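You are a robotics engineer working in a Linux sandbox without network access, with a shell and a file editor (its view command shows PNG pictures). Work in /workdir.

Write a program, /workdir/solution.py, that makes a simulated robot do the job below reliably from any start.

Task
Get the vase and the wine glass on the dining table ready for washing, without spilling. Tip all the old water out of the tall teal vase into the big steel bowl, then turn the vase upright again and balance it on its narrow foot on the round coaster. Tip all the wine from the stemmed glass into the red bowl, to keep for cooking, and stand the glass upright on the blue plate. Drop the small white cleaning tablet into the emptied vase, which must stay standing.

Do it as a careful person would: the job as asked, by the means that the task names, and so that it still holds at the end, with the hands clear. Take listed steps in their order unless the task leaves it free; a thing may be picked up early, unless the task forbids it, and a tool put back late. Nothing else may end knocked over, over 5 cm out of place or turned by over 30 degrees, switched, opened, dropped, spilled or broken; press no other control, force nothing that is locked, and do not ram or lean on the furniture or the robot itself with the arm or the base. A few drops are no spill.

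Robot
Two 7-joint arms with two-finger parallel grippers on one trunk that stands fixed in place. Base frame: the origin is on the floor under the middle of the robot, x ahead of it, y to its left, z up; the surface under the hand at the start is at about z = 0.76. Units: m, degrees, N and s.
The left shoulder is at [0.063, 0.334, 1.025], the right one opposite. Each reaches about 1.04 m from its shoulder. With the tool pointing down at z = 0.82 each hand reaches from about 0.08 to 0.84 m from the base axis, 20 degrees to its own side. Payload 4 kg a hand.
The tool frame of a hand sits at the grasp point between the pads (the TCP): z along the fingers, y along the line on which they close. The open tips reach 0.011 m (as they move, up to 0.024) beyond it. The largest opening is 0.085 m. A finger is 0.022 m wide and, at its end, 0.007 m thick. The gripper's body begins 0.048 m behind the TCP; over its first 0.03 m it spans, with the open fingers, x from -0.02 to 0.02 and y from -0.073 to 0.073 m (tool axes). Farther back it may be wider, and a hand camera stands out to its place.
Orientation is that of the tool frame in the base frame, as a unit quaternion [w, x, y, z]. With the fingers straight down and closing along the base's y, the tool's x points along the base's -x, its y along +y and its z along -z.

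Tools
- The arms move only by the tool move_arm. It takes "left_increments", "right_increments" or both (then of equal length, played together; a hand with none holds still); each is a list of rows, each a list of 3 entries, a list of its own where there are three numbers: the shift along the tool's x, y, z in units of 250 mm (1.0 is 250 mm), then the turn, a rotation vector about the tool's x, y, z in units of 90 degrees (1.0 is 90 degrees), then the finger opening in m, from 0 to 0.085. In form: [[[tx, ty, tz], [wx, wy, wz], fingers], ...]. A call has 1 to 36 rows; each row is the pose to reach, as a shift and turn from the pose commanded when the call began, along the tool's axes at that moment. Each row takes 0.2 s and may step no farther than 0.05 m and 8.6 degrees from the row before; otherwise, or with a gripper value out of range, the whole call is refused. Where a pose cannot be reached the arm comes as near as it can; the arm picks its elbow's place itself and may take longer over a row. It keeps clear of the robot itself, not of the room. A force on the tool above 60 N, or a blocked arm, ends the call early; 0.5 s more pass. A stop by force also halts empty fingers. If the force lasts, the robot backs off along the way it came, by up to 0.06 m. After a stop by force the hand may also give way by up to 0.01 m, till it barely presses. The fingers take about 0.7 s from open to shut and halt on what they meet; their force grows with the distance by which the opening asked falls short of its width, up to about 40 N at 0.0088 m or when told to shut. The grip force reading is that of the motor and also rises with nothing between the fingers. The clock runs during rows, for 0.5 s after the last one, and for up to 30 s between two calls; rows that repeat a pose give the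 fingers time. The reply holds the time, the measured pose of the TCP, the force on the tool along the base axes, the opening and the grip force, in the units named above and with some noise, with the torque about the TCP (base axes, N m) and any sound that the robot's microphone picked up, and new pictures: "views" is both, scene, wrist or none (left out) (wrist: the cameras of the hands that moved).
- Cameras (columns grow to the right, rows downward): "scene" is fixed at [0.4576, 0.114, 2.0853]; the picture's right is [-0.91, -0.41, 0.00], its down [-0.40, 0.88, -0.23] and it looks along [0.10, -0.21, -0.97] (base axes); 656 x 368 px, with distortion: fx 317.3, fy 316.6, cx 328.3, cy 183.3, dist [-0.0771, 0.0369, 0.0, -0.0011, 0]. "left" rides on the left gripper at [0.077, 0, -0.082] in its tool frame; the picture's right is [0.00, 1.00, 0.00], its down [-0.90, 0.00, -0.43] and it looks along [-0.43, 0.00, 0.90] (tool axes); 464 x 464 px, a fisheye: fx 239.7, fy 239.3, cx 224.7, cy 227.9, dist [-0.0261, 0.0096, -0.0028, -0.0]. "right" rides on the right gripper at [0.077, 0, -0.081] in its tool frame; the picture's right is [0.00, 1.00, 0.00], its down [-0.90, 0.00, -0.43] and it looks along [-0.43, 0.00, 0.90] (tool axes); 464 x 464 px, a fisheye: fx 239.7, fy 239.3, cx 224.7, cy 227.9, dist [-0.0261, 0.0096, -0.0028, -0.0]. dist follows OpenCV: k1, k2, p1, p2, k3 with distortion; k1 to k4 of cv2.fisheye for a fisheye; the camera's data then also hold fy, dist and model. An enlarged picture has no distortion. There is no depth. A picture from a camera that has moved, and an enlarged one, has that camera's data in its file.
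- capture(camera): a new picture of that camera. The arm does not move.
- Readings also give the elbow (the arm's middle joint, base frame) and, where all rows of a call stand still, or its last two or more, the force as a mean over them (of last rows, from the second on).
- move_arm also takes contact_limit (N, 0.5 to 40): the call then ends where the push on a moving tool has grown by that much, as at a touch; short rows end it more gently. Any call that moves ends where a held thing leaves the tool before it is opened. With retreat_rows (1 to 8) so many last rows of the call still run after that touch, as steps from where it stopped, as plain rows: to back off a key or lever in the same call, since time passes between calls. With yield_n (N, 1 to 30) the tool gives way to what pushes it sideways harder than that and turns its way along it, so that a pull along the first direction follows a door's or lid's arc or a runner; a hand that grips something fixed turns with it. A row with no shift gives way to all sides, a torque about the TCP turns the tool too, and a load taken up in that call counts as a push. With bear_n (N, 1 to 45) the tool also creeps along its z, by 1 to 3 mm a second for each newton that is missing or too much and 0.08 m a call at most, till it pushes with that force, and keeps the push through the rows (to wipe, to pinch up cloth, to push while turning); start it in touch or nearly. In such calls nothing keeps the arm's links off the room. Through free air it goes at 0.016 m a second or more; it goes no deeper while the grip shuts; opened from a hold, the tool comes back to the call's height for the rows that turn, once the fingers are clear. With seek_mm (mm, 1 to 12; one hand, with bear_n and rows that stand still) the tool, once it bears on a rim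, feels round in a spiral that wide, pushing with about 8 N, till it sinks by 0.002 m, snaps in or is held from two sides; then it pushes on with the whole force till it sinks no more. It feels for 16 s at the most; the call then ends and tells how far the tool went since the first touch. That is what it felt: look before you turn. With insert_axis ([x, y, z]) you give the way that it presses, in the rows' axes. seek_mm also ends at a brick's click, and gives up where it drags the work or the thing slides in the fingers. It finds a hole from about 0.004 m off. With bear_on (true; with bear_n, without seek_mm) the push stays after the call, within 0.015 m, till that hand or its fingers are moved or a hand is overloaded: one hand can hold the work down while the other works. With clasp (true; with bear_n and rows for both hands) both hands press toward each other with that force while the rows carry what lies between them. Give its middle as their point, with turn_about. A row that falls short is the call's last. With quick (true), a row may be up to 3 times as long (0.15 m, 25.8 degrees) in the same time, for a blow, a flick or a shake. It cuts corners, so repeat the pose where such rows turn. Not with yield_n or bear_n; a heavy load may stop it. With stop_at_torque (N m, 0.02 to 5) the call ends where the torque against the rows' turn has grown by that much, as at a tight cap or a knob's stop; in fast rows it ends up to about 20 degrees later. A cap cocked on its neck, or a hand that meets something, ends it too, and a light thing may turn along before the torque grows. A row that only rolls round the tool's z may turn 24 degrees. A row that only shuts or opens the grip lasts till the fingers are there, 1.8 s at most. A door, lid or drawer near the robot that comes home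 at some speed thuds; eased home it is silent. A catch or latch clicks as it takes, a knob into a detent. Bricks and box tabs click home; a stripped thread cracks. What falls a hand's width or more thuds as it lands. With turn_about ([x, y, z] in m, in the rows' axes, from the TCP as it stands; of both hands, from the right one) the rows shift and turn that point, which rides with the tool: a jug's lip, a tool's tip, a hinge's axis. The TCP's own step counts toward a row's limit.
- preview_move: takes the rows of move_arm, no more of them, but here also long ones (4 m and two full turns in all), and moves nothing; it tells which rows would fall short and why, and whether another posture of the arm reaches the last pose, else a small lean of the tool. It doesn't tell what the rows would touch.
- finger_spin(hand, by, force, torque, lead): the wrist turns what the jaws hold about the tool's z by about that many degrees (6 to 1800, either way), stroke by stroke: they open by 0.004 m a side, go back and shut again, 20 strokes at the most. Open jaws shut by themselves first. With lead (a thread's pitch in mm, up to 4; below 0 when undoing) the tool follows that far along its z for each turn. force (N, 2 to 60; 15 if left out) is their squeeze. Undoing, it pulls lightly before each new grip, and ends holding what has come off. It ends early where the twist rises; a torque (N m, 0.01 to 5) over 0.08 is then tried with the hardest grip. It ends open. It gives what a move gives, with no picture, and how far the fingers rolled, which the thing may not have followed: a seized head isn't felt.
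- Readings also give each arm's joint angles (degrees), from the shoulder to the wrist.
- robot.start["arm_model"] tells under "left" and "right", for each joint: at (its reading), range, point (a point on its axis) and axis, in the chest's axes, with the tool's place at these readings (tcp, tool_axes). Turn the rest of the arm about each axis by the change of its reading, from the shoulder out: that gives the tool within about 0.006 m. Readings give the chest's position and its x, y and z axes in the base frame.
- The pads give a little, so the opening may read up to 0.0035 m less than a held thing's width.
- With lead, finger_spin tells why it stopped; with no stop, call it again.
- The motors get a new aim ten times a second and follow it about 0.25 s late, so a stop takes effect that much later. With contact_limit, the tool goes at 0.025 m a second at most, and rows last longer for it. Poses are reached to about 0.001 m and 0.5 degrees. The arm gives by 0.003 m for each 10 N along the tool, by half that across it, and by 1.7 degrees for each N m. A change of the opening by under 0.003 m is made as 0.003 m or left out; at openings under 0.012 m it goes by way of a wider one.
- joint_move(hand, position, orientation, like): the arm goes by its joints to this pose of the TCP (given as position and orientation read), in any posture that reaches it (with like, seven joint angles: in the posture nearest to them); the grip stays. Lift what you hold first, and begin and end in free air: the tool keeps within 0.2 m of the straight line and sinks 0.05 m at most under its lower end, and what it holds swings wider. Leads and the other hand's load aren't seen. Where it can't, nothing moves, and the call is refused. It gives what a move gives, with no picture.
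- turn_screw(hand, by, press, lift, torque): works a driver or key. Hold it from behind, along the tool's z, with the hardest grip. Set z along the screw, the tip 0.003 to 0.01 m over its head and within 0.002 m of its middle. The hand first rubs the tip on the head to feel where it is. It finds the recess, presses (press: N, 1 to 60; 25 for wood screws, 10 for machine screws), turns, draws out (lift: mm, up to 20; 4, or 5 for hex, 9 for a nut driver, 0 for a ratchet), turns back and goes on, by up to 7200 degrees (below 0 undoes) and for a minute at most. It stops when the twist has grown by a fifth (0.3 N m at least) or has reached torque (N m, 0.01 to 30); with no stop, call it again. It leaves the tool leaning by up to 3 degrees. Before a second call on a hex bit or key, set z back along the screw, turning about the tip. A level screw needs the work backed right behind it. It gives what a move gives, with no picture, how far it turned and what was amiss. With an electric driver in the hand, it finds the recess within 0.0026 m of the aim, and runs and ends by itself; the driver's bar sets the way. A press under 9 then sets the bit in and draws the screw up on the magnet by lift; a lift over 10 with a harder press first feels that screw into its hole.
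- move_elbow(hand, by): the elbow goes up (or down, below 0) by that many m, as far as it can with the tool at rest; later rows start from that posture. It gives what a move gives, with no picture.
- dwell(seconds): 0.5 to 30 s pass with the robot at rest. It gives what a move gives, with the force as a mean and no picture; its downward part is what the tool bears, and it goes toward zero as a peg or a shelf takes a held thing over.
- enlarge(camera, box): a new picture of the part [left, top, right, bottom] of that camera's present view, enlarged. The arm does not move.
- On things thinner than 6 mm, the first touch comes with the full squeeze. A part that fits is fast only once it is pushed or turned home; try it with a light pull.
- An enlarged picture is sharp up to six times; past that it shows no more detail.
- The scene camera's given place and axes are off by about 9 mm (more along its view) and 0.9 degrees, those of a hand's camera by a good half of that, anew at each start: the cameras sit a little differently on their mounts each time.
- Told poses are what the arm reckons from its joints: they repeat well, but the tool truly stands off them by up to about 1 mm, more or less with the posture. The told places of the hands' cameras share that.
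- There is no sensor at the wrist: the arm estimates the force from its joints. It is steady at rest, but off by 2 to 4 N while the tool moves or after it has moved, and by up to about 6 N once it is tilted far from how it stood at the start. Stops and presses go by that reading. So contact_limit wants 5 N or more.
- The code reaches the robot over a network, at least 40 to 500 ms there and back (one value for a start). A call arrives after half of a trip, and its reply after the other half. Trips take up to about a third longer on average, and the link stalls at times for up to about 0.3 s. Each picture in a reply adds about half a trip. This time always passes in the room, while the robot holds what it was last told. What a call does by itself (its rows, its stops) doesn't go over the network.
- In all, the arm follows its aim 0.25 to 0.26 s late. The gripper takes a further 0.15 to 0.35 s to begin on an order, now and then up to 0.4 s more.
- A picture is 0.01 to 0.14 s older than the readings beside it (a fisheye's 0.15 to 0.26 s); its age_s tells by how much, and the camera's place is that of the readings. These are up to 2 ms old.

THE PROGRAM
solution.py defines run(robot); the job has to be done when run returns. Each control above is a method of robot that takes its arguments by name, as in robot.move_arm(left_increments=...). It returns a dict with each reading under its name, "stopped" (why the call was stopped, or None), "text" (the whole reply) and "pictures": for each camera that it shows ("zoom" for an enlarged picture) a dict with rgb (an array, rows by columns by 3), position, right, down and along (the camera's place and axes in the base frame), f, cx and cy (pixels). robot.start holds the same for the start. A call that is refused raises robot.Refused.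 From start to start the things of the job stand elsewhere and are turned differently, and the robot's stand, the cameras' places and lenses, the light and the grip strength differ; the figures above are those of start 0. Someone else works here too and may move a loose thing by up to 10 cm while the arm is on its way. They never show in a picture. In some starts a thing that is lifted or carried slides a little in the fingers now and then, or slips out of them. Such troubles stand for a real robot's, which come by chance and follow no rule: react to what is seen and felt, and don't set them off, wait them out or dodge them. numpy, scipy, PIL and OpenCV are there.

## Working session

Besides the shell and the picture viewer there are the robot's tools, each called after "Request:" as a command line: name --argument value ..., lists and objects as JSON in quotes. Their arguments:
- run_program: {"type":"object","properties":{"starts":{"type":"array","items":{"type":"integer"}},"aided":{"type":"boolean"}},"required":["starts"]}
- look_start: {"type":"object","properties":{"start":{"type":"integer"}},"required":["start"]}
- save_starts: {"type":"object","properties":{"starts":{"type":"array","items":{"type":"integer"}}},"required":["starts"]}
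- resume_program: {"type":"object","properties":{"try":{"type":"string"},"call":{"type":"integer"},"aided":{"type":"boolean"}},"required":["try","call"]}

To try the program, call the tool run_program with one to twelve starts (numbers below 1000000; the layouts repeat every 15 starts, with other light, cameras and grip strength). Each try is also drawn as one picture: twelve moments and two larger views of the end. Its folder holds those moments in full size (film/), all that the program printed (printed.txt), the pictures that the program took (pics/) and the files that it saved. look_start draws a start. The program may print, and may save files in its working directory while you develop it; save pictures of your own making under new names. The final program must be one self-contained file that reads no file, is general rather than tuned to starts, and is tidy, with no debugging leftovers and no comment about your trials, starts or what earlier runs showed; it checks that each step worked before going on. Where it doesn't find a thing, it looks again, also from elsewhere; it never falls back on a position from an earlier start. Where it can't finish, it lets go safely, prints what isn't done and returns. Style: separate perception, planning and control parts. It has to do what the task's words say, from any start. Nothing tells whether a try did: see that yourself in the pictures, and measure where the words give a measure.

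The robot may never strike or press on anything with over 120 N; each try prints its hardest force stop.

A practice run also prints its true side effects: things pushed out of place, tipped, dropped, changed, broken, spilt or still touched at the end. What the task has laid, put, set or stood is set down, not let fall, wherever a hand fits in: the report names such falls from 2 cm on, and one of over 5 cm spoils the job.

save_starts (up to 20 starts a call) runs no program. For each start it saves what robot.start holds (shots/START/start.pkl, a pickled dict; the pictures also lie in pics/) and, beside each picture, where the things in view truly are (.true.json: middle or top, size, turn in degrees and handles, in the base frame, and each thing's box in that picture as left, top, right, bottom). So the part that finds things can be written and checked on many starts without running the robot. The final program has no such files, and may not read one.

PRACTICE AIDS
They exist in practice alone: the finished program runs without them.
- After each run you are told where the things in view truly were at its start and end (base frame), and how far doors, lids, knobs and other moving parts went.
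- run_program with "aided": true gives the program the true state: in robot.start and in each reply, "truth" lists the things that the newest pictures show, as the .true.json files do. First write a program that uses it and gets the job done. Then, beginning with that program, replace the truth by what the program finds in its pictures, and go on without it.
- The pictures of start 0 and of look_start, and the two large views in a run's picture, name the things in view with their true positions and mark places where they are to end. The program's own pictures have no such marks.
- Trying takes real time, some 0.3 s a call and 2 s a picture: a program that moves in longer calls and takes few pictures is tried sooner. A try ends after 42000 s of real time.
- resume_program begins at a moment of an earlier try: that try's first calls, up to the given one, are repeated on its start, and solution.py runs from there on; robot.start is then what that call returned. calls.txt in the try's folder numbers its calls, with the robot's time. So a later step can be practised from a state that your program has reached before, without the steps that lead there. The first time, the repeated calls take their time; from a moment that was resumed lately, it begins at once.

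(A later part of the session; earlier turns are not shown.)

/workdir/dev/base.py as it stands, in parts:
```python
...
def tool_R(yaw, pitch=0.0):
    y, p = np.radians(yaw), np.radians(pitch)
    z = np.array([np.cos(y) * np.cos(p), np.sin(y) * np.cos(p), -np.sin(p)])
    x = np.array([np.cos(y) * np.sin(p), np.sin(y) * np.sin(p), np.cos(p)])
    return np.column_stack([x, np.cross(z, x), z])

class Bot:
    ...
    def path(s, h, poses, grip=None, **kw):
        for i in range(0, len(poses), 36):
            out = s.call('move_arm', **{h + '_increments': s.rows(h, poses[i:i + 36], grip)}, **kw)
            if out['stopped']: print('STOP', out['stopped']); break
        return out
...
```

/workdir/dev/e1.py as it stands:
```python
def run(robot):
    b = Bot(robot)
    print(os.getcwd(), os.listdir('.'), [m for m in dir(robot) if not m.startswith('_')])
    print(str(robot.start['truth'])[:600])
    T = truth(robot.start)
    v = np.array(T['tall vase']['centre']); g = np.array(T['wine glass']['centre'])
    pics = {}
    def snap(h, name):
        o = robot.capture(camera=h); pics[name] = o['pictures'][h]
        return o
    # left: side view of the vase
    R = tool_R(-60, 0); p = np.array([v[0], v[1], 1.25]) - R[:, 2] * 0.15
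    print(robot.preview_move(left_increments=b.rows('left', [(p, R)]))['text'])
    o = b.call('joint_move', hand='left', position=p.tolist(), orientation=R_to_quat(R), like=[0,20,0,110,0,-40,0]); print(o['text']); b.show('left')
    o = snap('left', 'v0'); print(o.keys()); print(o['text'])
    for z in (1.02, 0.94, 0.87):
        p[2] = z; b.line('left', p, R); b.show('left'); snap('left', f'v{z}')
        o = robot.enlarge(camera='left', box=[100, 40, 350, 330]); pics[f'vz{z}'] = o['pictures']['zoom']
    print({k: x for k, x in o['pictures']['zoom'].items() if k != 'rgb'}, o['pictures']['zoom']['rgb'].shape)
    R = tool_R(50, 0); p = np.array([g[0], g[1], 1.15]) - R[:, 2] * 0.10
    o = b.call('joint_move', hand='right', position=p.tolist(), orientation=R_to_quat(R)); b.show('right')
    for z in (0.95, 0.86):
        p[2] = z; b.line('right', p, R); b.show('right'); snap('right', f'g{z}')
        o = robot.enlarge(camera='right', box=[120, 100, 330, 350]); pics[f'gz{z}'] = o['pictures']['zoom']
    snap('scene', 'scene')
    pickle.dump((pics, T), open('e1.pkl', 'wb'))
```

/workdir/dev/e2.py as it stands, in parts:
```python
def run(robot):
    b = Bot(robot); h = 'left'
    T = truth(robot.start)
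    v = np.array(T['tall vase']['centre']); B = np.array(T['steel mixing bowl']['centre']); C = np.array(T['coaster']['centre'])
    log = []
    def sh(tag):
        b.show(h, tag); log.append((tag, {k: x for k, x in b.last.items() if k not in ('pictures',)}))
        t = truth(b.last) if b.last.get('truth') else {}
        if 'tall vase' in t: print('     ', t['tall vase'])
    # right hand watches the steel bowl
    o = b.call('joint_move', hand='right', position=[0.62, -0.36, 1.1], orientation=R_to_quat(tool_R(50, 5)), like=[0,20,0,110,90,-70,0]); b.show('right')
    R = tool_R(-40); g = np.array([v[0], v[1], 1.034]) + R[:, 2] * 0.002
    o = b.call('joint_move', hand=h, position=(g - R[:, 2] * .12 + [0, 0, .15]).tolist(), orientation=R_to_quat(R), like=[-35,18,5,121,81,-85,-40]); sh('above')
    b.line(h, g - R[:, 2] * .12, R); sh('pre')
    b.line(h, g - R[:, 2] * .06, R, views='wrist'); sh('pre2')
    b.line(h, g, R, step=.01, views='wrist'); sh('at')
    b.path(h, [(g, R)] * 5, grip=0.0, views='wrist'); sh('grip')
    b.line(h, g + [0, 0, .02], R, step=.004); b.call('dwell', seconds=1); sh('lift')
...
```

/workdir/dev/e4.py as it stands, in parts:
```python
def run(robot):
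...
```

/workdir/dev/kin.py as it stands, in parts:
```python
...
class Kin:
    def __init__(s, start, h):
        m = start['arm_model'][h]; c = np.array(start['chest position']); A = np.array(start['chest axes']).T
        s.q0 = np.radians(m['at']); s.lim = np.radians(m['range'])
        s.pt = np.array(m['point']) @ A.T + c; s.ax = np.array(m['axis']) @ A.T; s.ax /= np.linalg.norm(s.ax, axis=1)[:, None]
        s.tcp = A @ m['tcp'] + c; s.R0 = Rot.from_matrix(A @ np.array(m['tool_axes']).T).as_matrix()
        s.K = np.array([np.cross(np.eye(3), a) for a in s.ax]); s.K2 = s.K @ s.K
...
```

View /tmp/a.png

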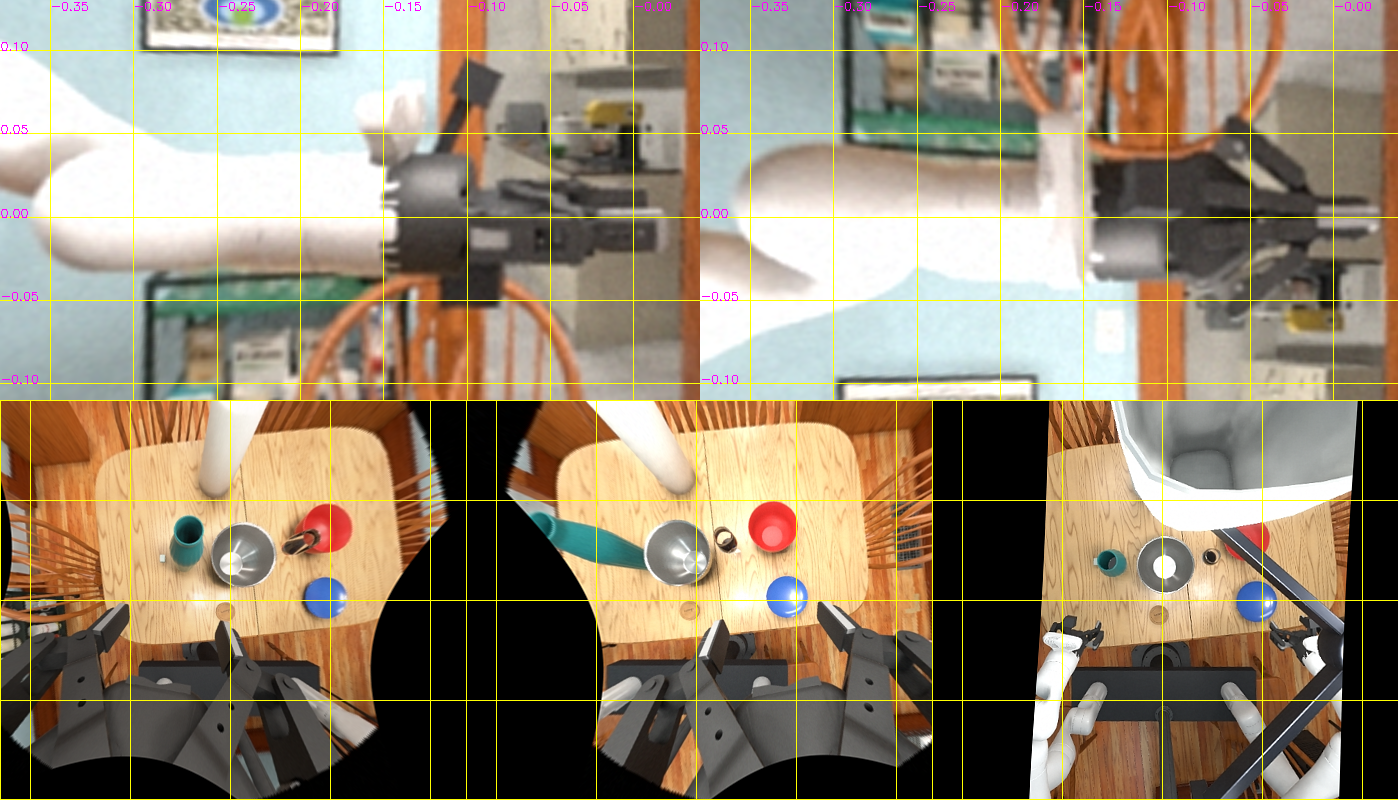

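```bash
mkdir -p /workdir/src && cd /workdir
cat > src/a_common.py <<'EOF'
"""Empties a vase and a wine glass into their bowls, stands them on a coaster and a plate, and
drops a cleaning tablet into the vase.

The file has four parts: shared geometry, perception, planning and control; run() is at the end.
Poses are 4 x 4 matrices in the base frame. Lengths are in metres and angles in degrees.
"""
import itertools
from dataclasses import dataclass, field

import cv2
import numpy as np
from scipy import ndimage, optimize
from scipy.spatial.transform import Rotation

# ======================================================================================
# Shared geometry
# ======================================================================================

TABLE_Z = 0.76
HANDS = ("left", "right")
OPEN = 0.085
WRIST_BACK = 0.31


@dataclass(frozen=True)
class Shape:
    """A round thing: its outline as (height, radius) pairs from the foot to the rim."""
    name: str
    outline: tuple

    @property
    def height(self):
        return self.outline[-1][0]

    @property
    def rim(self):
        return self.outline[-1][1]

    @property
    def widest(self):
        return max(radius for _, radius in self.outline)

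    def radius(self, height):
        return np.interp(height, *zip(*self.outline))


VASE = Shape("vase", ((0, 0.042), (0.12, 0.055), (0.17, 0.06), (0.2, 0.057), (0.265, 0.039),
                      (0.275, 0.038), (0.29, 0.04)))
GLASS = Shape("wine glass", ((0, 0.033), (0.008, 0.005), (0.075, 0.005), (0.09, 0.024),
                             (0.12, 0.038), (0.19, 0.031)))
STEEL_BOWL = Shape("steel bowl", ((0, 0.055), (0.05, 0.105), (0.125, 0.129)))
RED_BOWL = Shape("red bowl", ((0, 0.05), (0.04, 0.088), (0.091, 0.104)))
PLATE = Shape("blue plate", ((0, 0.06), (0.025, 0.1)))
COASTER = Shape("coaster", ((0, 0.048), (0.007, 0.048)))
TABLET = Shape("tablet", ((0, 0.022), (0.016, 0.022)))
TABLET_SIZE = (0.036, 0.026)


def other(hand):
    return HANDS[1 - HANDS.index(hand)]


def outward(hand):
    """The sign of y on that hand's side of the robot."""
    return 1 if hand == "left" else -1


def shift(x=0.0, y=0.0, z=0.0):
    """A translation; arrays give a batch of them."""
    offset = np.stack(np.broadcast_arrays(x, y, z), -1)
    pose = np.tile(np.eye(4), offset.shape[:-1] + (1, 1))
    pose[..., :3, 3] = offset
    return pose


def turn(axis, angle):
    """A rotation about "x", "y" or "z"; an array of angles gives a batch of them."""
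    angle = np.radians(angle)
    i, j = {"x": (1, 2), "y": (2, 0), "z": (0, 1)}[axis]
    pose = np.tile(np.eye(4), np.shape(angle) + (1, 1))
    pose[..., i, i] = pose[..., j, j] = np.cos(angle)
    pose[..., j, i] = np.sin(angle)
    pose[..., i, j] = -np.sin(angle)
    return pose


def heading(x, y, z, yaw, pitch=0.0):
    """The tool with its camera on top, pointing along yaw and dipped by pitch below level."""
    return shift(x, y, z) @ turn("z", yaw) @ turn("y", 90 + np.asarray(pitch)) @ turn("z", 180)


def transform(pose, points):
    """Points (n, 3) given in the frame of each pose, in the base frame."""
    return np.asarray(points) @ np.swapaxes(pose[..., :3, :3], -1, -2) + pose[..., None, :3, 3]


def rotation_between(a, b):
    """The rotation vector (degrees, in a's axes) that turns pose a into pose b."""
    return Rotation.from_matrix(a[:3, :3].T @ b[:3, :3]).as_rotvec(degrees=True)


def pose_gap(a, b):
    return np.linalg.norm(a[:3, 3] - b[:3, 3]), np.linalg.norm(rotation_between(a, b))


def blend(a, b, share):
    pose = a + (b - a) * share
    step = Rotation.from_rotvec(rotation_between(a, b) * share, degrees=True)
    pose[:3, :3] = a[:3, :3] @ step.as_matrix()
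    return pose


def grid(*choices):
    """Every combination of the choices, as one array for each of them."""
    return [values.ravel() for values in np.meshgrid(*choices, indexing="ij")]


class Failed(Exception):
    """A step did not work."""

EOF
cat > src/c_kin.py <<'EOF'

# ======================================================================================
# Planning
# ======================================================================================

# Spheres (x, y, z, radius) in the tool frame that cover the wrist, the gripper and its camera.
HAND_SPHERES = np.array([
    (0, 0, -0.31, 0.052), (0, 0, -0.26, 0.045), (0, 0, -0.21, 0.043), (0, 0, -0.16, 0.043),
    (0, 0, -0.115, 0.043), (-0.035, 0, -0.098, 0.027), (0.08, 0, -0.095, 0.022),
    (0.06, 0.028, -0.148, 0.028), (0.06, -0.028, -0.148, 0.028), (0, 0, -0.072, 0.027),
    (0, 0.048, -0.068, 0.027), (0, -0.048, -0.068, 0.027)])
SHUT_FINGERS = np.array([(0, 0, 0.01, 0.016), (0, 0, -0.025, 0.027)])
OPEN_FINGERS = np.array([(0, side * y, z, radius) for side in (1, -1)
                         for y, z, radius in ((0.048, -0.002, 0.016), (0.056, -0.035, 0.021))])


class Kinematics:
    """One arm, whose joints turn about z, y, z, y, z, y, z when it stands straight up."""

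    def __init__(self, start, hand):
        model = start["arm_model"][hand]
        frame = shift(*start["chest position"])
        frame[:3, :3] = np.transpose(start["chest axes"])
        points, self.signs = [], []
        for reading, point, axis in zip(model["at"], model["point"], model["axis"]):
            points.append(transform(frame, [point])[0])
            self.signs.append(np.sign(sum(frame[:3, :3] @ axis)))
            undo = np.eye(4)
            undo[:3, :3] = Rotation.from_rotvec(-reading * np.array(axis), degrees=True).as_matrix()
            frame = frame @ shift(*point) @ undo @ shift(*-np.array(point))
        tool = shift(*model["tcp"])
        tool[:3, :3] = Rotation.from_matrix(np.transpose(model["tool_axes"])).as_matrix()
        self.tool = shift(*-points[-1]) @ frame @ tool
        self.links = np.diff(points, axis=0, prepend=np.zeros((1, 3)))
        self.shoulder = np.append(points[0][:2], points[1][2])
        self.upper_arm, self.forearm = points[3][2] - points[1][2], points[5][2] - points[3][2]
        self.low, self.high = np.transpose(model["range"])

    def forward(self, joints):
        """The tool's pose, and each joint's place and axis, for joint angles (..., 7)."""
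        frame, points, axes = np.eye(4), [], []
        for i, name in enumerate("zyzyzyz"):
            frame = frame @ shift(*self.links[i]) @ turn(name, self.signs[i] * joints[..., i])
            points.append(frame[..., :3, 3])
            axes.append(self.signs[i] * frame[..., :3, "xyz".index(name)])
        return frame @ self.tool, np.stack(points, -2), np.stack(axes, -2)

    def posture(self, poses, bend):
        """Rough joint angles with the elbow on top and the wrist bent up (-1) or down (1)."""
        wrist = poses[..., :3, 3] - WRIST_BACK * poses[..., :3, 2] - self.shoulder
        a, b, span = self.upper_arm, self.forearm, np.linalg.norm(wrist, axis=-1)
        elbow = np.arccos(np.clip((span ** 2 - a * a - b * b) / (2 * a * b), -1, 1))
        lean = np.arccos(wrist[..., 2] / span) - np.arctan2(b * np.sin(elbow), a + b * np.cos(elbow))
        swing = np.arctan2(wrist[..., 1], wrist[..., 0])
        forearm = turn("y", -np.degrees(lean + elbow)) @ turn("z", -np.degrees(swing))
        rest = (forearm @ poses)[..., :3, :3] @ self.tool[:3, :3].T
        angles = (swing, lean, np.zeros_like(lean), elbow,
                  np.arctan2(bend * rest[..., 1, 2], bend * rest[..., 0, 2]),
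                  bend * np.arccos(np.clip(rest[..., 2, 2], -1, 1)),
                  np.arctan2(bend * rest[..., 2, 1], -bend * rest[..., 2, 0]))
        return np.degrees(np.stack(angles, -1)) * self.signs

    def follow(self, joints, paths, rounds=4):
        """The joint angles along paths (n, steps, 4, 4), each joint moving as little as it can."""
        joints = np.broadcast_to(joints, (len(paths), 7))
        track = []
        for goal in np.swapaxes(paths, 0, 1):
            for _ in range(rounds):
                pose, points, axes = self.forward(joints)
                twist = np.cross(pose[:, :3, :3], goal[:, :3, :3], axis=1).sum(-1) / 2
                error = np.hstack([goal[:, :3, 3] - pose[:, :3, 3], twist])[..., None]
                effect = np.concatenate([np.cross(axes, pose[:, None, :3, 3] - points), axes], -1)
                normal = np.swapaxes(effect, 1, 2) @ effect + 1e-4 * np.eye(6)
                step = np.degrees(effect @ np.linalg.solve(normal, error))[..., 0]
                joints = joints + step / np.maximum(1, abs(step).max(1, keepdims=True) / 15)
            track.append(joints)
        return np.stack(track, 1)

    def margin(self, joints):
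        """Degrees to the nearest joint limit, to a stretched elbow or to a straight wrist."""
        to_limit = np.minimum(joints - self.low, self.high - joints).min(-1)
        return np.minimum(to_limit, np.minimum(joints[..., 3] - 20, abs(joints[..., 5]) - 5))

    def spheres(self, joints, fingers):
        """Spheres that cover the arm from the middle of the upper arm to the fingertips."""
        pose, points, _ = self.forward(joints)
        shoulder, elbow, wrist = (points[..., i, None, :] for i in (1, 3, 5))
        centres = np.concatenate([
            shoulder + (elbow - shoulder) * np.linspace(0.4, 1, 5)[:, None],
            elbow + (wrist - elbow) * np.linspace(0.2, 0.8, 4)[:, None]], -2)
        links = np.concatenate([centres, np.full(centres.shape[:-1] + (1,), 0.055)], -1)
        return np.concatenate([links, hand_spheres(pose, fingers)], -2)


def place_spheres(poses, spheres):
    centres = transform(poses, spheres[:, :3])
    return np.concatenate([centres, np.broadcast_to(spheres[:, 3:], centres.shape[:-1] + (1,))], -1)


def hand_spheres(poses, fingers):
    return place_spheres(poses, np.vstack([HAND_SPHERES, fingers]))

EOF
cat > dev/lay.py <<'EOF'
import json, pickle, numpy as np
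NAMES={'tall vase':'VASE','steel mixing bowl':'STEEL_BOWL','coaster':'COASTER','wine glass':'GLASS','popcorn bowl':'RED_BOWL','waffle plate':'PLATE','dishwasher tablet':'TABLET'}
def layout(s,G):
    th={}
    for c in ['scene','left','right']:
        for t in json.load(open(f'/workdir/shots/{s}/pics/000_{c}.true.json'))['things']:
            if t['name'] in NAMES: th[G[NAMES[t['name']]]]=np.array(t['centre'][:2])
    return th,pickle.load(open(f'/workdir/shots/{s}/start.pkl','rb'))
EOF
cat > /tmp/t.py <<'EOF'
import sys,time; sys.path.insert(0,'/workdir/dev')
exec(open('/workdir/src/a_common.py').read()); exec(open('/workdir/src/c_kin.py').read())
from lay import layout
np.set_printoptions(precision=2,suppress=True,linewidth=170)
th,st=layout(10,globals())
K={h:Kinematics(st,h) for h in HANDS}
q=np.array([-40.3, 29.8, 4.4, 86.8, 94.2, -103.5, -62.7]); T=K['left'].forward(q)[0]; print(T[:3,3],K['left'].posture(T,-1), pose_gap(T,heading(.5743,.3972,1.2502,-60)))
q=np.array([-39.9, 35.8, -5.0, 103.9, 92.0, -81.1, -40.6]); T=K['right'].forward(q)[0]; print(T[:3,3],K['right'].posture(T,-1), pose_gap(T,heading(.62,-.36,1.1,50,5)))
def rise(sph,cyl,m):
    dr=np.linalg.norm(sph[...,None,:2]-cyl[:,:2],axis=-1)-cyl[:,2]; r=sph[...,None,3]+m
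    need=np.where(dr<r,cyl[:,3]+np.sqrt(np.maximum(r*r-np.maximum(dr,0)**2,0))-sph[...,None,2],-9)
    return need.max((-1,-2))
tilts=np.array([0,20,40,60,75,90,100,112,125.])
vs=np.array([(h,0,0,VASE.radius(h)) for h in (0.02,.07,.12,.17,.22,.27)])
for s in range(15):
    th,st=layout(s,globals()); t0=time.time()
    cyl=np.array([(*p,sh.widest,TABLE_Z+sh.height) for sh,p in th.items() if sh is not VASE]+[(.7,0,5,TABLE_Z)])
    yaw,side,way,beta=grid(np.arange(-150,151,10),(1,-1),(1,-1),(-15,0,15,30))
    hs=.06; r=VASE.radius(hs)+.011; B=th[STEEL_BOWL]
    F=(heading(B[0],B[1],0,yaw)@shift(0,-side*(.29-hs+.03),0))[:,None]@turn('z',side[:,None]*tilts)@shift(-hs,-side*r,0)[:,None]
    hold=F@shift(.274,0,0)
    help_=F@(shift(hs,side*r,0)@turn('y',np.where(way>0,beta,180-beta))@turn('z',-90*side))[:,None]
    sp=np.concatenate([hand_spheres(hold,OPEN_FINGERS),hand_spheres(help_,SHUT_FINGERS),place_spheres(F,vs)],-2)
    up=shift(0,0,rise(sp,cyl,.025)); F=up@F; hold=up@hold; help_=up@help_
    lip=(F@shift(.29,side*.04,0)[:,None])[...,2,3]
    for h in HANDS:
        qa=K[h].posture(hold[:,0],-1); qb=K[other(h)].posture(help_[:,0],-1)
        qa=K[h].follow(qa,hold); qb=K[other(h)].follow(qb,help_)
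        m=np.minimum(K[h].margin(qa).min(1),K[other(h)].margin(qb).min(1))
        A=K[h].spheres(qa,OPEN_FINGERS); Bs=K[other(h)].spheres(qb,SHUT_FINGERS)
        d=(np.linalg.norm(A[...,:,None,:3]-Bs[...,None,:,:3],axis=-1)-A[...,:,None,3]-Bs[...,None,:,3]).min((1,2,3))
        sc=np.minimum(np.minimum(m/20,d/.06),1)-lip[:,5:8].mean(1)*2
        i=np.argmax(sc)
        print(s,h.ljust(5),'n ok',int(((m>12)&(d>.04)).sum()),'yaw',yaw[i],'side',side[i],'way',way[i],'beta',beta[i],'m %.0f d %.3f'%(m[i],d[i]),'lip',lip[i,[0,4,5,6,7]],'%.1fs'%(time.time()-t0))
EOF
python3 /tmp/t.py
```

```text
[0.57 0.4  1.25] [ -43.07   29.88    0.     86.73   95.66 -101.59  -62.8 ] (np.float64(0.0003814683159227008), np.float64(0.2718822866507383))
[ 0.62 -0.36  1.1 ] [-36.44  35.55  -0.   104.14  90.55 -83.71 -40.47] (np.float64(0.0008655105539116043), np.float64(0.18812320090854465))
0 left  n ok 0 yaw -80 side -1 way -1 beta 0 m 10 d 0.138 lip [1.25 1.1  1.04 1.   0.95] 0.3s
0 right n ok 0 yaw 80 side 1 way -1 beta 0 m 10 d 0.138 lip [1.1  0.97 0.95 0.94 0.94] 0.5s
1 left  n ok 0 yaw -80 side -1 way -1 beta 15 m 8 d 0.159 lip [1.16 0.95 0.95 0.94 0.94] 0.2s
1 right n ok 0 yaw 100 side 1 way -1 beta -15 m 7 d 0.117 lip [1.1  0.98 0.98 0.97 0.97] 0.3s
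2 left  n ok 0 yaw -90 side -1 way -1 beta -15 m -2 d 0.117 lip [1.22 1.01 0.95 0.94 0.94] 0.2s
2 right n ok 0 yaw 80 side 1 way -1 beta -15 m 8 d 0.117 lip [1.1  0.95 0.95 0.94 0.94] 0.4s
3 left  n ok 0 yaw -80 side -1 way -1 beta 15 m 10 d 0.159 lip [1.17 0.95 0.95 0.94 0.94] 0.2s
3 right n ok 0 yaw 70 side 1 way -1 beta 15 m 7 d 0.159 lip [1.15 0.95 0.95 0.94 0.94] 0.4s
4 left  n ok 0 yaw -70 side -1 way 1 beta 15 m 2 d -0.006 lip [1.28 1.07 1.01 0.97 0.94] 0.2s
4 right n ok 0 yaw 70 side 1 way -1 beta 0 m 9 d 0.138 lip [1.1  0.95 0.95 0.94 0.94] 0.4s
5 left  n ok 0 yaw -80 side -1 way -1 beta 15 m -1 d 0.150 lip [1.29 1.1  1.05 1.01 0.95] 0.2s
5 right n ok 0 yaw 70 side 1 way -1 beta 15 m 8 d 0.159 lip [1.15 0.95 0.95 0.94 0.94] 0.4s
6 left  n ok 0 yaw -60 side -1 way 1 beta 15 m 4 d 0.010 lip [1.29 1.07 1.   0.95 0.94] 0.2s
6 right n ok 0 yaw 70 side 1 way -1 beta 0 m 7 d 0.138 lip [1.1  0.95 0.95 0.94 0.94] 0.4s
7 left  n ok 0 yaw -80 side -1 way -1 beta 15 m 1 d 0.159 lip [1.3  1.12 1.05 1.01 0.95] 0.2s
7 right n ok 0 yaw 70 side 1 way -1 beta 15 m 9 d 0.159 lip [1.15 0.95 0.95 0.94 0.94] 0.4s
8 left  n ok 0 yaw -80 side -1 way -1 beta 15 m -0 d 0.159 lip [1.29 1.08 1.02 0.98 0.94] 0.2s
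8 right n ok 0 yaw 70 side 1 way -1 beta 0 m 11 d 0.138 lip [1.1  0.95 0.95 0.94 0.94] 0.4s
9 left  n ok 0 yaw -80 side -1 way -1 beta 0 m 8 d 0.138 lip [1.28 1.11 1.06 1.02 0.97] 0.2s
9 right n ok 0 yaw 80 side 1 way -1 beta -15 m 9 d 0.117 lip [1.11 0.95 0.95 0.94 0.94] 0.4s
10 left  n ok 0 yaw -60 side -1 way 1 beta 15 m 5 d 0.002 lip [1.26 1.07 1.01 0.97 0.94] 0.2s
10 right n ok 0 yaw 70 side 1 way -1 beta 0 m 7 d 0.138 lip [1.1  0.98 0.97 0.96 0.96] 0.3s
11 left  n ok 0 yaw -60 side -1 way 1 beta 15 m 3 d 0.020 lip [1.26 1.01 0.95 0.94 0.94] 0.2s
11 right n ok 0 yaw 70 side 1 way -1 beta 0 m 5 d 0.138 lip [1.1  0.95 0.95 0.94 0.94] 0.4s
12 left  n ok 0 yaw -80 side -1 way -1 beta 15 m 2 d 0.159 lip [1.29 1.08 1.02 0.98 0.94] 0.2s
12 right n ok 0 yaw 80 side 1 way -1 beta -15 m 12 d 0.117 lip [1.21 1.05 0.99 0.95 0.94] 0.4s
13 left  n ok 0 yaw -80 side -1 way -1 beta -15 m 6 d 0.117 lip [1.21 0.99 0.95 0.94 0.94] 0.2s
13 right n ok 0 yaw 80 side 1 way -1 beta 0 m 6 d 0.138 lip [1.1  0.95 0.95 0.94 0.94] 0.4s
14 left  n ok 0 yaw -80 side -1 way -1 beta 0 m 4 d 0.138 lip [1.28 1.11 1.06 1.02 0.97] 0.2s
14 right n ok 0 yaw 70 side 1 way -1 beta 0 m 9 d 0.138 lip [1.1  0.95 0.95 0.94 0.94] 0.4s
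```

```bash
cd /workdir && python3 - <<'EOF'
s=open('/tmp/t.py').read()
s=s.replace("for s in range(15):","for s in (4,10):")
s+='''
        for j in list(np.argsort(-m)[:3])+[i]:
            print('  ',yaw[j],side[j],way[j],beta[j],'m %.0f d %.3f'%(m[j],d[j]))
            for k in (0,5,8): print('      ',tilts[k],qa[j,k].round(),qb[j,k].round(),hold[j,k,:3,3],help_[j,k,:3,3])
'''
exec(s)
EOF
```

```text
[0.57 0.4  1.25] [ -43.07   29.88    0.     86.73   95.66 -101.59  -62.8 ] (np.float64(0.0003814683159227008), np.float64(0.2718822866507383))
[ 0.62 -0.36  1.1 ] [-36.44  35.55  -0.   104.14  90.55 -83.71 -40.47] (np.float64(0.0008655105539116043), np.float64(0.18812320090854465))
4 left  n ok 0 yaw -70 side -1 way 1 beta 15 m 2 d -0.006 lip [1.28 1.07 1.01 0.97 0.94] 0.3s
   -10 1 1 -15 m 24 d -0.085
       0.0 [ 13.  44.  -0.  98.  -4. -52.   3.] [ 46.  77.   0.  45. -85. -53. 151.] [0.84 0.16 1.08] [0.83 0.1  0.87]
       90.0 [ 59.  65.  33.  79. -46. -42.  93.] [ 41.  72.  -2.  66. -44. -58.  29.] [ 0.79 -0.11  0.99] [0.83 0.1  0.93]
       125.0 [ 65.  68.  45.  80. -46. -36. 119.] [ 38.  64.  -9.  65. -43. -63.   6.] [ 0.79 -0.1   0.99] [0.83 0.1  1.07]
   0 1 1 0 m 24 d -0.098
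       0.0 [ 22.  40.   0. 107. -25. -60.  13.] [ 47.  77.   0.  66. -53. -65. 119.] [0.78 0.17 1.08] [0.78 0.11 0.87]
       90.0 [ 57.  65.  21.  72. -66. -50. 119.] [ 37.  73. -20.  69. -42. -73.  41.] [ 0.78 -0.11  0.99] [0.78 0.11 0.93]
       125.0 [ 59.  65.  27.  73. -68. -47. 151.] [ 32.  61. -32.  70. -44. -71.  21.] [ 0.78 -0.1   0.99] [0.78 0.11 1.07]
   0 1 1 -15 m 24 d -0.090
       0.0 [ 22.  40.   0. 107. -25. -60.  13.] [ 46.  69.   0.  68. -66. -49. 130.] [0.78 0.17 1.08] [0.78 0.11 0.87]
       90.0 [ 57.  65.  21.  72. -66. -50. 119.] [ 28.  69. -22.  81. -21. -68.  30.] [ 0.78 -0.11  0.99] [0.78 0.11 0.93]
       125.0 [ 59.  65.  26.  73. -68. -47. 151.] [ 23.  63. -35.  80. -20. -72.   9.] [ 0.78 -0.1   0.99] [0.78 0.11 1.07]
   -70 -1 1 15 m 2 d -0.006
       0.0 [ 44.  22.  -0.  96.  46. -38. -40.] [  44.   59.    0.   89. -103. -115.  -58.] [ 0.48 -0.26  1.27] [ 0.54 -0.24  1.05]
       90.0 [  14.   59.  -12.   69.   69.  -53. -132.] [  39.   54.  -14.  105.  -98. -105.   20.] [ 0.74 -0.17  1.05] [ 0.54 -0.24  0.99]
       125.0 [  12.   66.  -17.   69.   69.  -53. -158.] [  35.   41.  -20.  100. -101. -104.   69.] [ 0.73 -0.17  0.99] [ 0.54 -0.24  1.07]
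4 right n ok 0 yaw 70 side 1 way -1 beta 0 m 9 d 0.138 lip [1.1  0.95 0.95 0.94 0.94] 0.5s
   10 1 1 -15 m 38 d -0.086
       0.0 [ 50.  51.   0.  79. -53. -55.  37.] [ 36.  59.   0. 100. -52. -61. -73.] [0.73 0.16 1.08] [0.74 0.1  0.87]
       90.0 [  8.  55. -22. 107. -10. -74. -69.] [ 52.  66.  17.  87. -79. -67.  23.] [ 0.77 -0.11  0.99] [0.74 0.1  0.93]
       125.0 [ -0.  59. -35. 106.  -9. -75. -93.] [ 56.  55.  25.  92. -73. -67.  60.] [ 0.77 -0.1   0.99] [0.74 0.1  1.07]
   0 1 1 -15 m 37 d -0.082
       0.0 [ 50.  61.   0.  57. -69. -56.  55.] [ 28.  59.   0.  99. -33. -56. -78.] [0.78 0.17 1.08] [0.78 0.11 0.87]
       90.0 [ 19.  55. -15. 102. -28. -74. -68.] [ 53.  68.  30.  90. -65. -54.   9.] [ 0.78 -0.11  0.99] [0.78 0.11 0.93]
       125.0 [ 12.  57. -26. 101. -26. -78. -95.] [ 59.  59.  42.  94. -59. -52.  40.] [ 0.78 -0.1   0.99] [0.78 0.11 1.07]
   0 1 1 0 m 37 d -0.087
       0.0 [ 50.  61.   0.  57. -69. -56.  55.] [ 28.  69.   0.  97. -29. -78. -83.] [0.78 0.17 1.08] [0.78 0.11 0.87]
       90.0 [ 19.  55. -15. 102. -28. -74. -68.] [ 48.  65.  31. 101. -35. -61. -13.] [ 0.78 -0.11  0.99] [0.78 0.11 0.93]
       125.0 [ 12.  57. -26. 101. -25. -78. -95.] [ 58.  53.  48. 103. -29. -44.  18.] [ 0.78 -0.1   0.99] [0.78 0.11 1.07]
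   70 1 -1 0 m 9 d 0.138
       0.0 [ -1.  32.   0. 131.  72. -84. -17.] [ 10.  76.   0.  68.  98. -96.  55.] [ 0.48 -0.04  1.08] [ 0.54 -0.06  0.87]
       90.0 [ -11.   62.   -1.   76.   83.  -82. -131.] [ 11.  69.   3.  72.  96. -98. -38.] [ 0.74 -0.14  0.99] [ 0.54 -0.06  0.93]
       125.0 [ -11.   61.   -3.   77.   84.  -82. -166.] [  12.   55.    3.   73.   94. -100.  -85.] [ 0.73 -0.14  0.99] [ 0.54 -0.06  1.07]
10 left  n ok 0 yaw -60 side -1 way 1 beta 15 m 5 d 0.002 lip [1.26 1.07 1.01 0.97 0.94] 0.2s
   -30 -1 1 -15 m 24 d -0.070
       0.0 [ 58.  45.   0.  59. -66. -31.  62.] [ 28.  34.   0. 113. -71. -60. -58.] [ 0.65 -0.34  1.24] [ 0.68 -0.29  1.03]
       90.0 [  8.  55. -43.  86.  -7. -46. -51.] [ 40.  48.  10. 101. -83. -77.  29.] [ 0.78 -0.1   1.1 ] [ 0.68 -0.29  1.04]
       125.0 [  4.  73. -55.  87.   3. -56. -75.] [ 42.  50.  15. 104. -78. -81.  57.] [ 0.78 -0.11  0.99] [ 0.68 -0.29  1.07]
   -30 -1 1 0 m 23 d -0.055
       0.0 [ 58.  45.   0.  56. -70. -30.  68.] [ 29.  41.   0. 116. -61. -79. -70.] [ 0.65 -0.34  1.26] [ 0.68 -0.29  1.05]
       90.0 [  8.  55. -43.  86.  -7. -46. -51.] [ 40.  44.  15. 117. -63. -71.  13.] [ 0.78 -0.1   1.1 ] [ 0.68 -0.29  1.04]
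       125.0 [  3.  73. -56.  87.   3. -56. -74.] [ 44.  40.  21. 116. -64. -66.  51.] [ 0.78 -0.11  0.99] [ 0.68 -0.29  1.07]
   -50 -1 1 0 m 22 d -0.036
       0.0 [ 50.  27.  -0.  90.  -0. -27.   0.] [ 44.  48.   0.  99. -93. -92. -57.] [ 0.56 -0.27  1.26] [ 0.61 -0.23  1.04]
       90.0 [ -5.  62. -49.  84.  39. -33. -79.] [ 43.  53.  -2.  99. -93. -93.  28.] [ 0.77 -0.09  1.06] [ 0.61 -0.23  1.  ]
       125.0 [ -9.  76. -59.  85.  38. -32. -96.] [ 42.  46.  -2.  99. -92. -94.  71.] [ 0.77 -0.1   0.99] [ 0.61 -0.23  1.07]
   -60 -1 1 15 m 5 d 0.002
       0.0 [ 42.  23.  -0. 101.  30. -37. -25.] [  47.   63.    0.   85.  -96. -112.  -57.] [ 0.53 -0.22  1.24] [ 0.58 -0.19  1.03]
       90.0 [   5.   57.  -19.   79.   62.  -49. -119.] [ 44.  54.  -9. 102. -91. -98.  24.] [ 0.77 -0.09  1.05] [ 0.58 -0.19  0.99]
       125.0 [   2.   64.  -26.   79.   62.  -49. -144.] [ 40.  41. -14.  98. -96. -96.  74.] [ 0.76 -0.09  0.99] [ 0.58 -0.19  1.07]
10 right n ok 0 yaw 70 side 1 way -1 beta 0 m 7 d 0.138 lip [1.1  0.98 0.97 0.96 0.96] 0.4s
   20 1 1 -15 m 40 d -0.084
       0.0 [ 53.  52.   0.  77. -46. -50.  34.] [ 34.  58.   0. 105. -59. -65. -74.] [0.7  0.24 1.08] [0.72 0.18 0.87]
       90.0 [  7.  59. -28.  98.  -3. -65. -65.] [ 47.  65.  14.  90. -83. -73.  24.] [ 0.79 -0.02  0.99] [0.72 0.18 0.93]
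       125.0 [  0.  64. -42.  98.  -2. -65. -88.] [ 50.  53.  20.  95. -77. -74.  61.] [ 0.79 -0.02  0.99] [0.72 0.18 1.07]
   10 1 1 -15 m 34 d -0.085
       0.0 [ 54.  62.   0.  54. -65. -50.  54.] [ 25.  58.   0. 105. -39. -61. -79.] [0.75 0.25 1.08] [0.76 0.19 0.87]
       90.0 [ 19.  58. -19.  94. -20. -68. -65.] [ 48.  65.  25.  95. -69. -61.  11.] [ 0.8  -0.02  0.99] [0.76 0.19 0.93]
       125.0 [ 12.  61. -32.  93. -18. -70. -90.] [ 53.  56.  36.  99. -64. -59.  45.] [ 0.8  -0.01  0.99] [0.76 0.19 1.07]
   10 1 1 0 m 34 d -0.095
       0.0 [ 54.  62.   0.  54. -65. -50.  54.] [ 26.  68.   0. 103. -36. -83. -85.] [0.75 0.25 1.08] [0.76 0.19 0.87]
       90.0 [ 19.  58. -19.  94. -20. -68. -65.] [ 45.  64.  28. 107. -42. -65. -11.] [ 0.8  -0.02  0.99] [0.76 0.19 0.93]
       125.0 [ 12.  61. -32.  93. -18. -70. -90.] [ 54.  49.  44. 109. -37. -47.  26.] [ 0.8  -0.01  0.99] [0.76 0.19 1.07]
   70 1 -1 0 m 7 d 0.138
       0.0 [ 14.  34.   0. 125.  58. -78. -18.] [   1.   78.    0.   64.  105. -102.   53.] [0.5  0.05 1.08] [0.56 0.03 0.87]
       90.0 [  -3.   61.   -4.   72.   79.  -74. -134.] [   4.   68.    5.   68.  100. -106.  -41.] [ 0.76 -0.05  1.01] [0.56 0.03 0.95]
       125.0 [  -4.   61.   -6.   73.   80.  -73. -168.] [   4.   55.    6.   69.   97. -109.  -89.] [ 0.76 -0.05  1.01] [0.56 0.03 1.09]
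```

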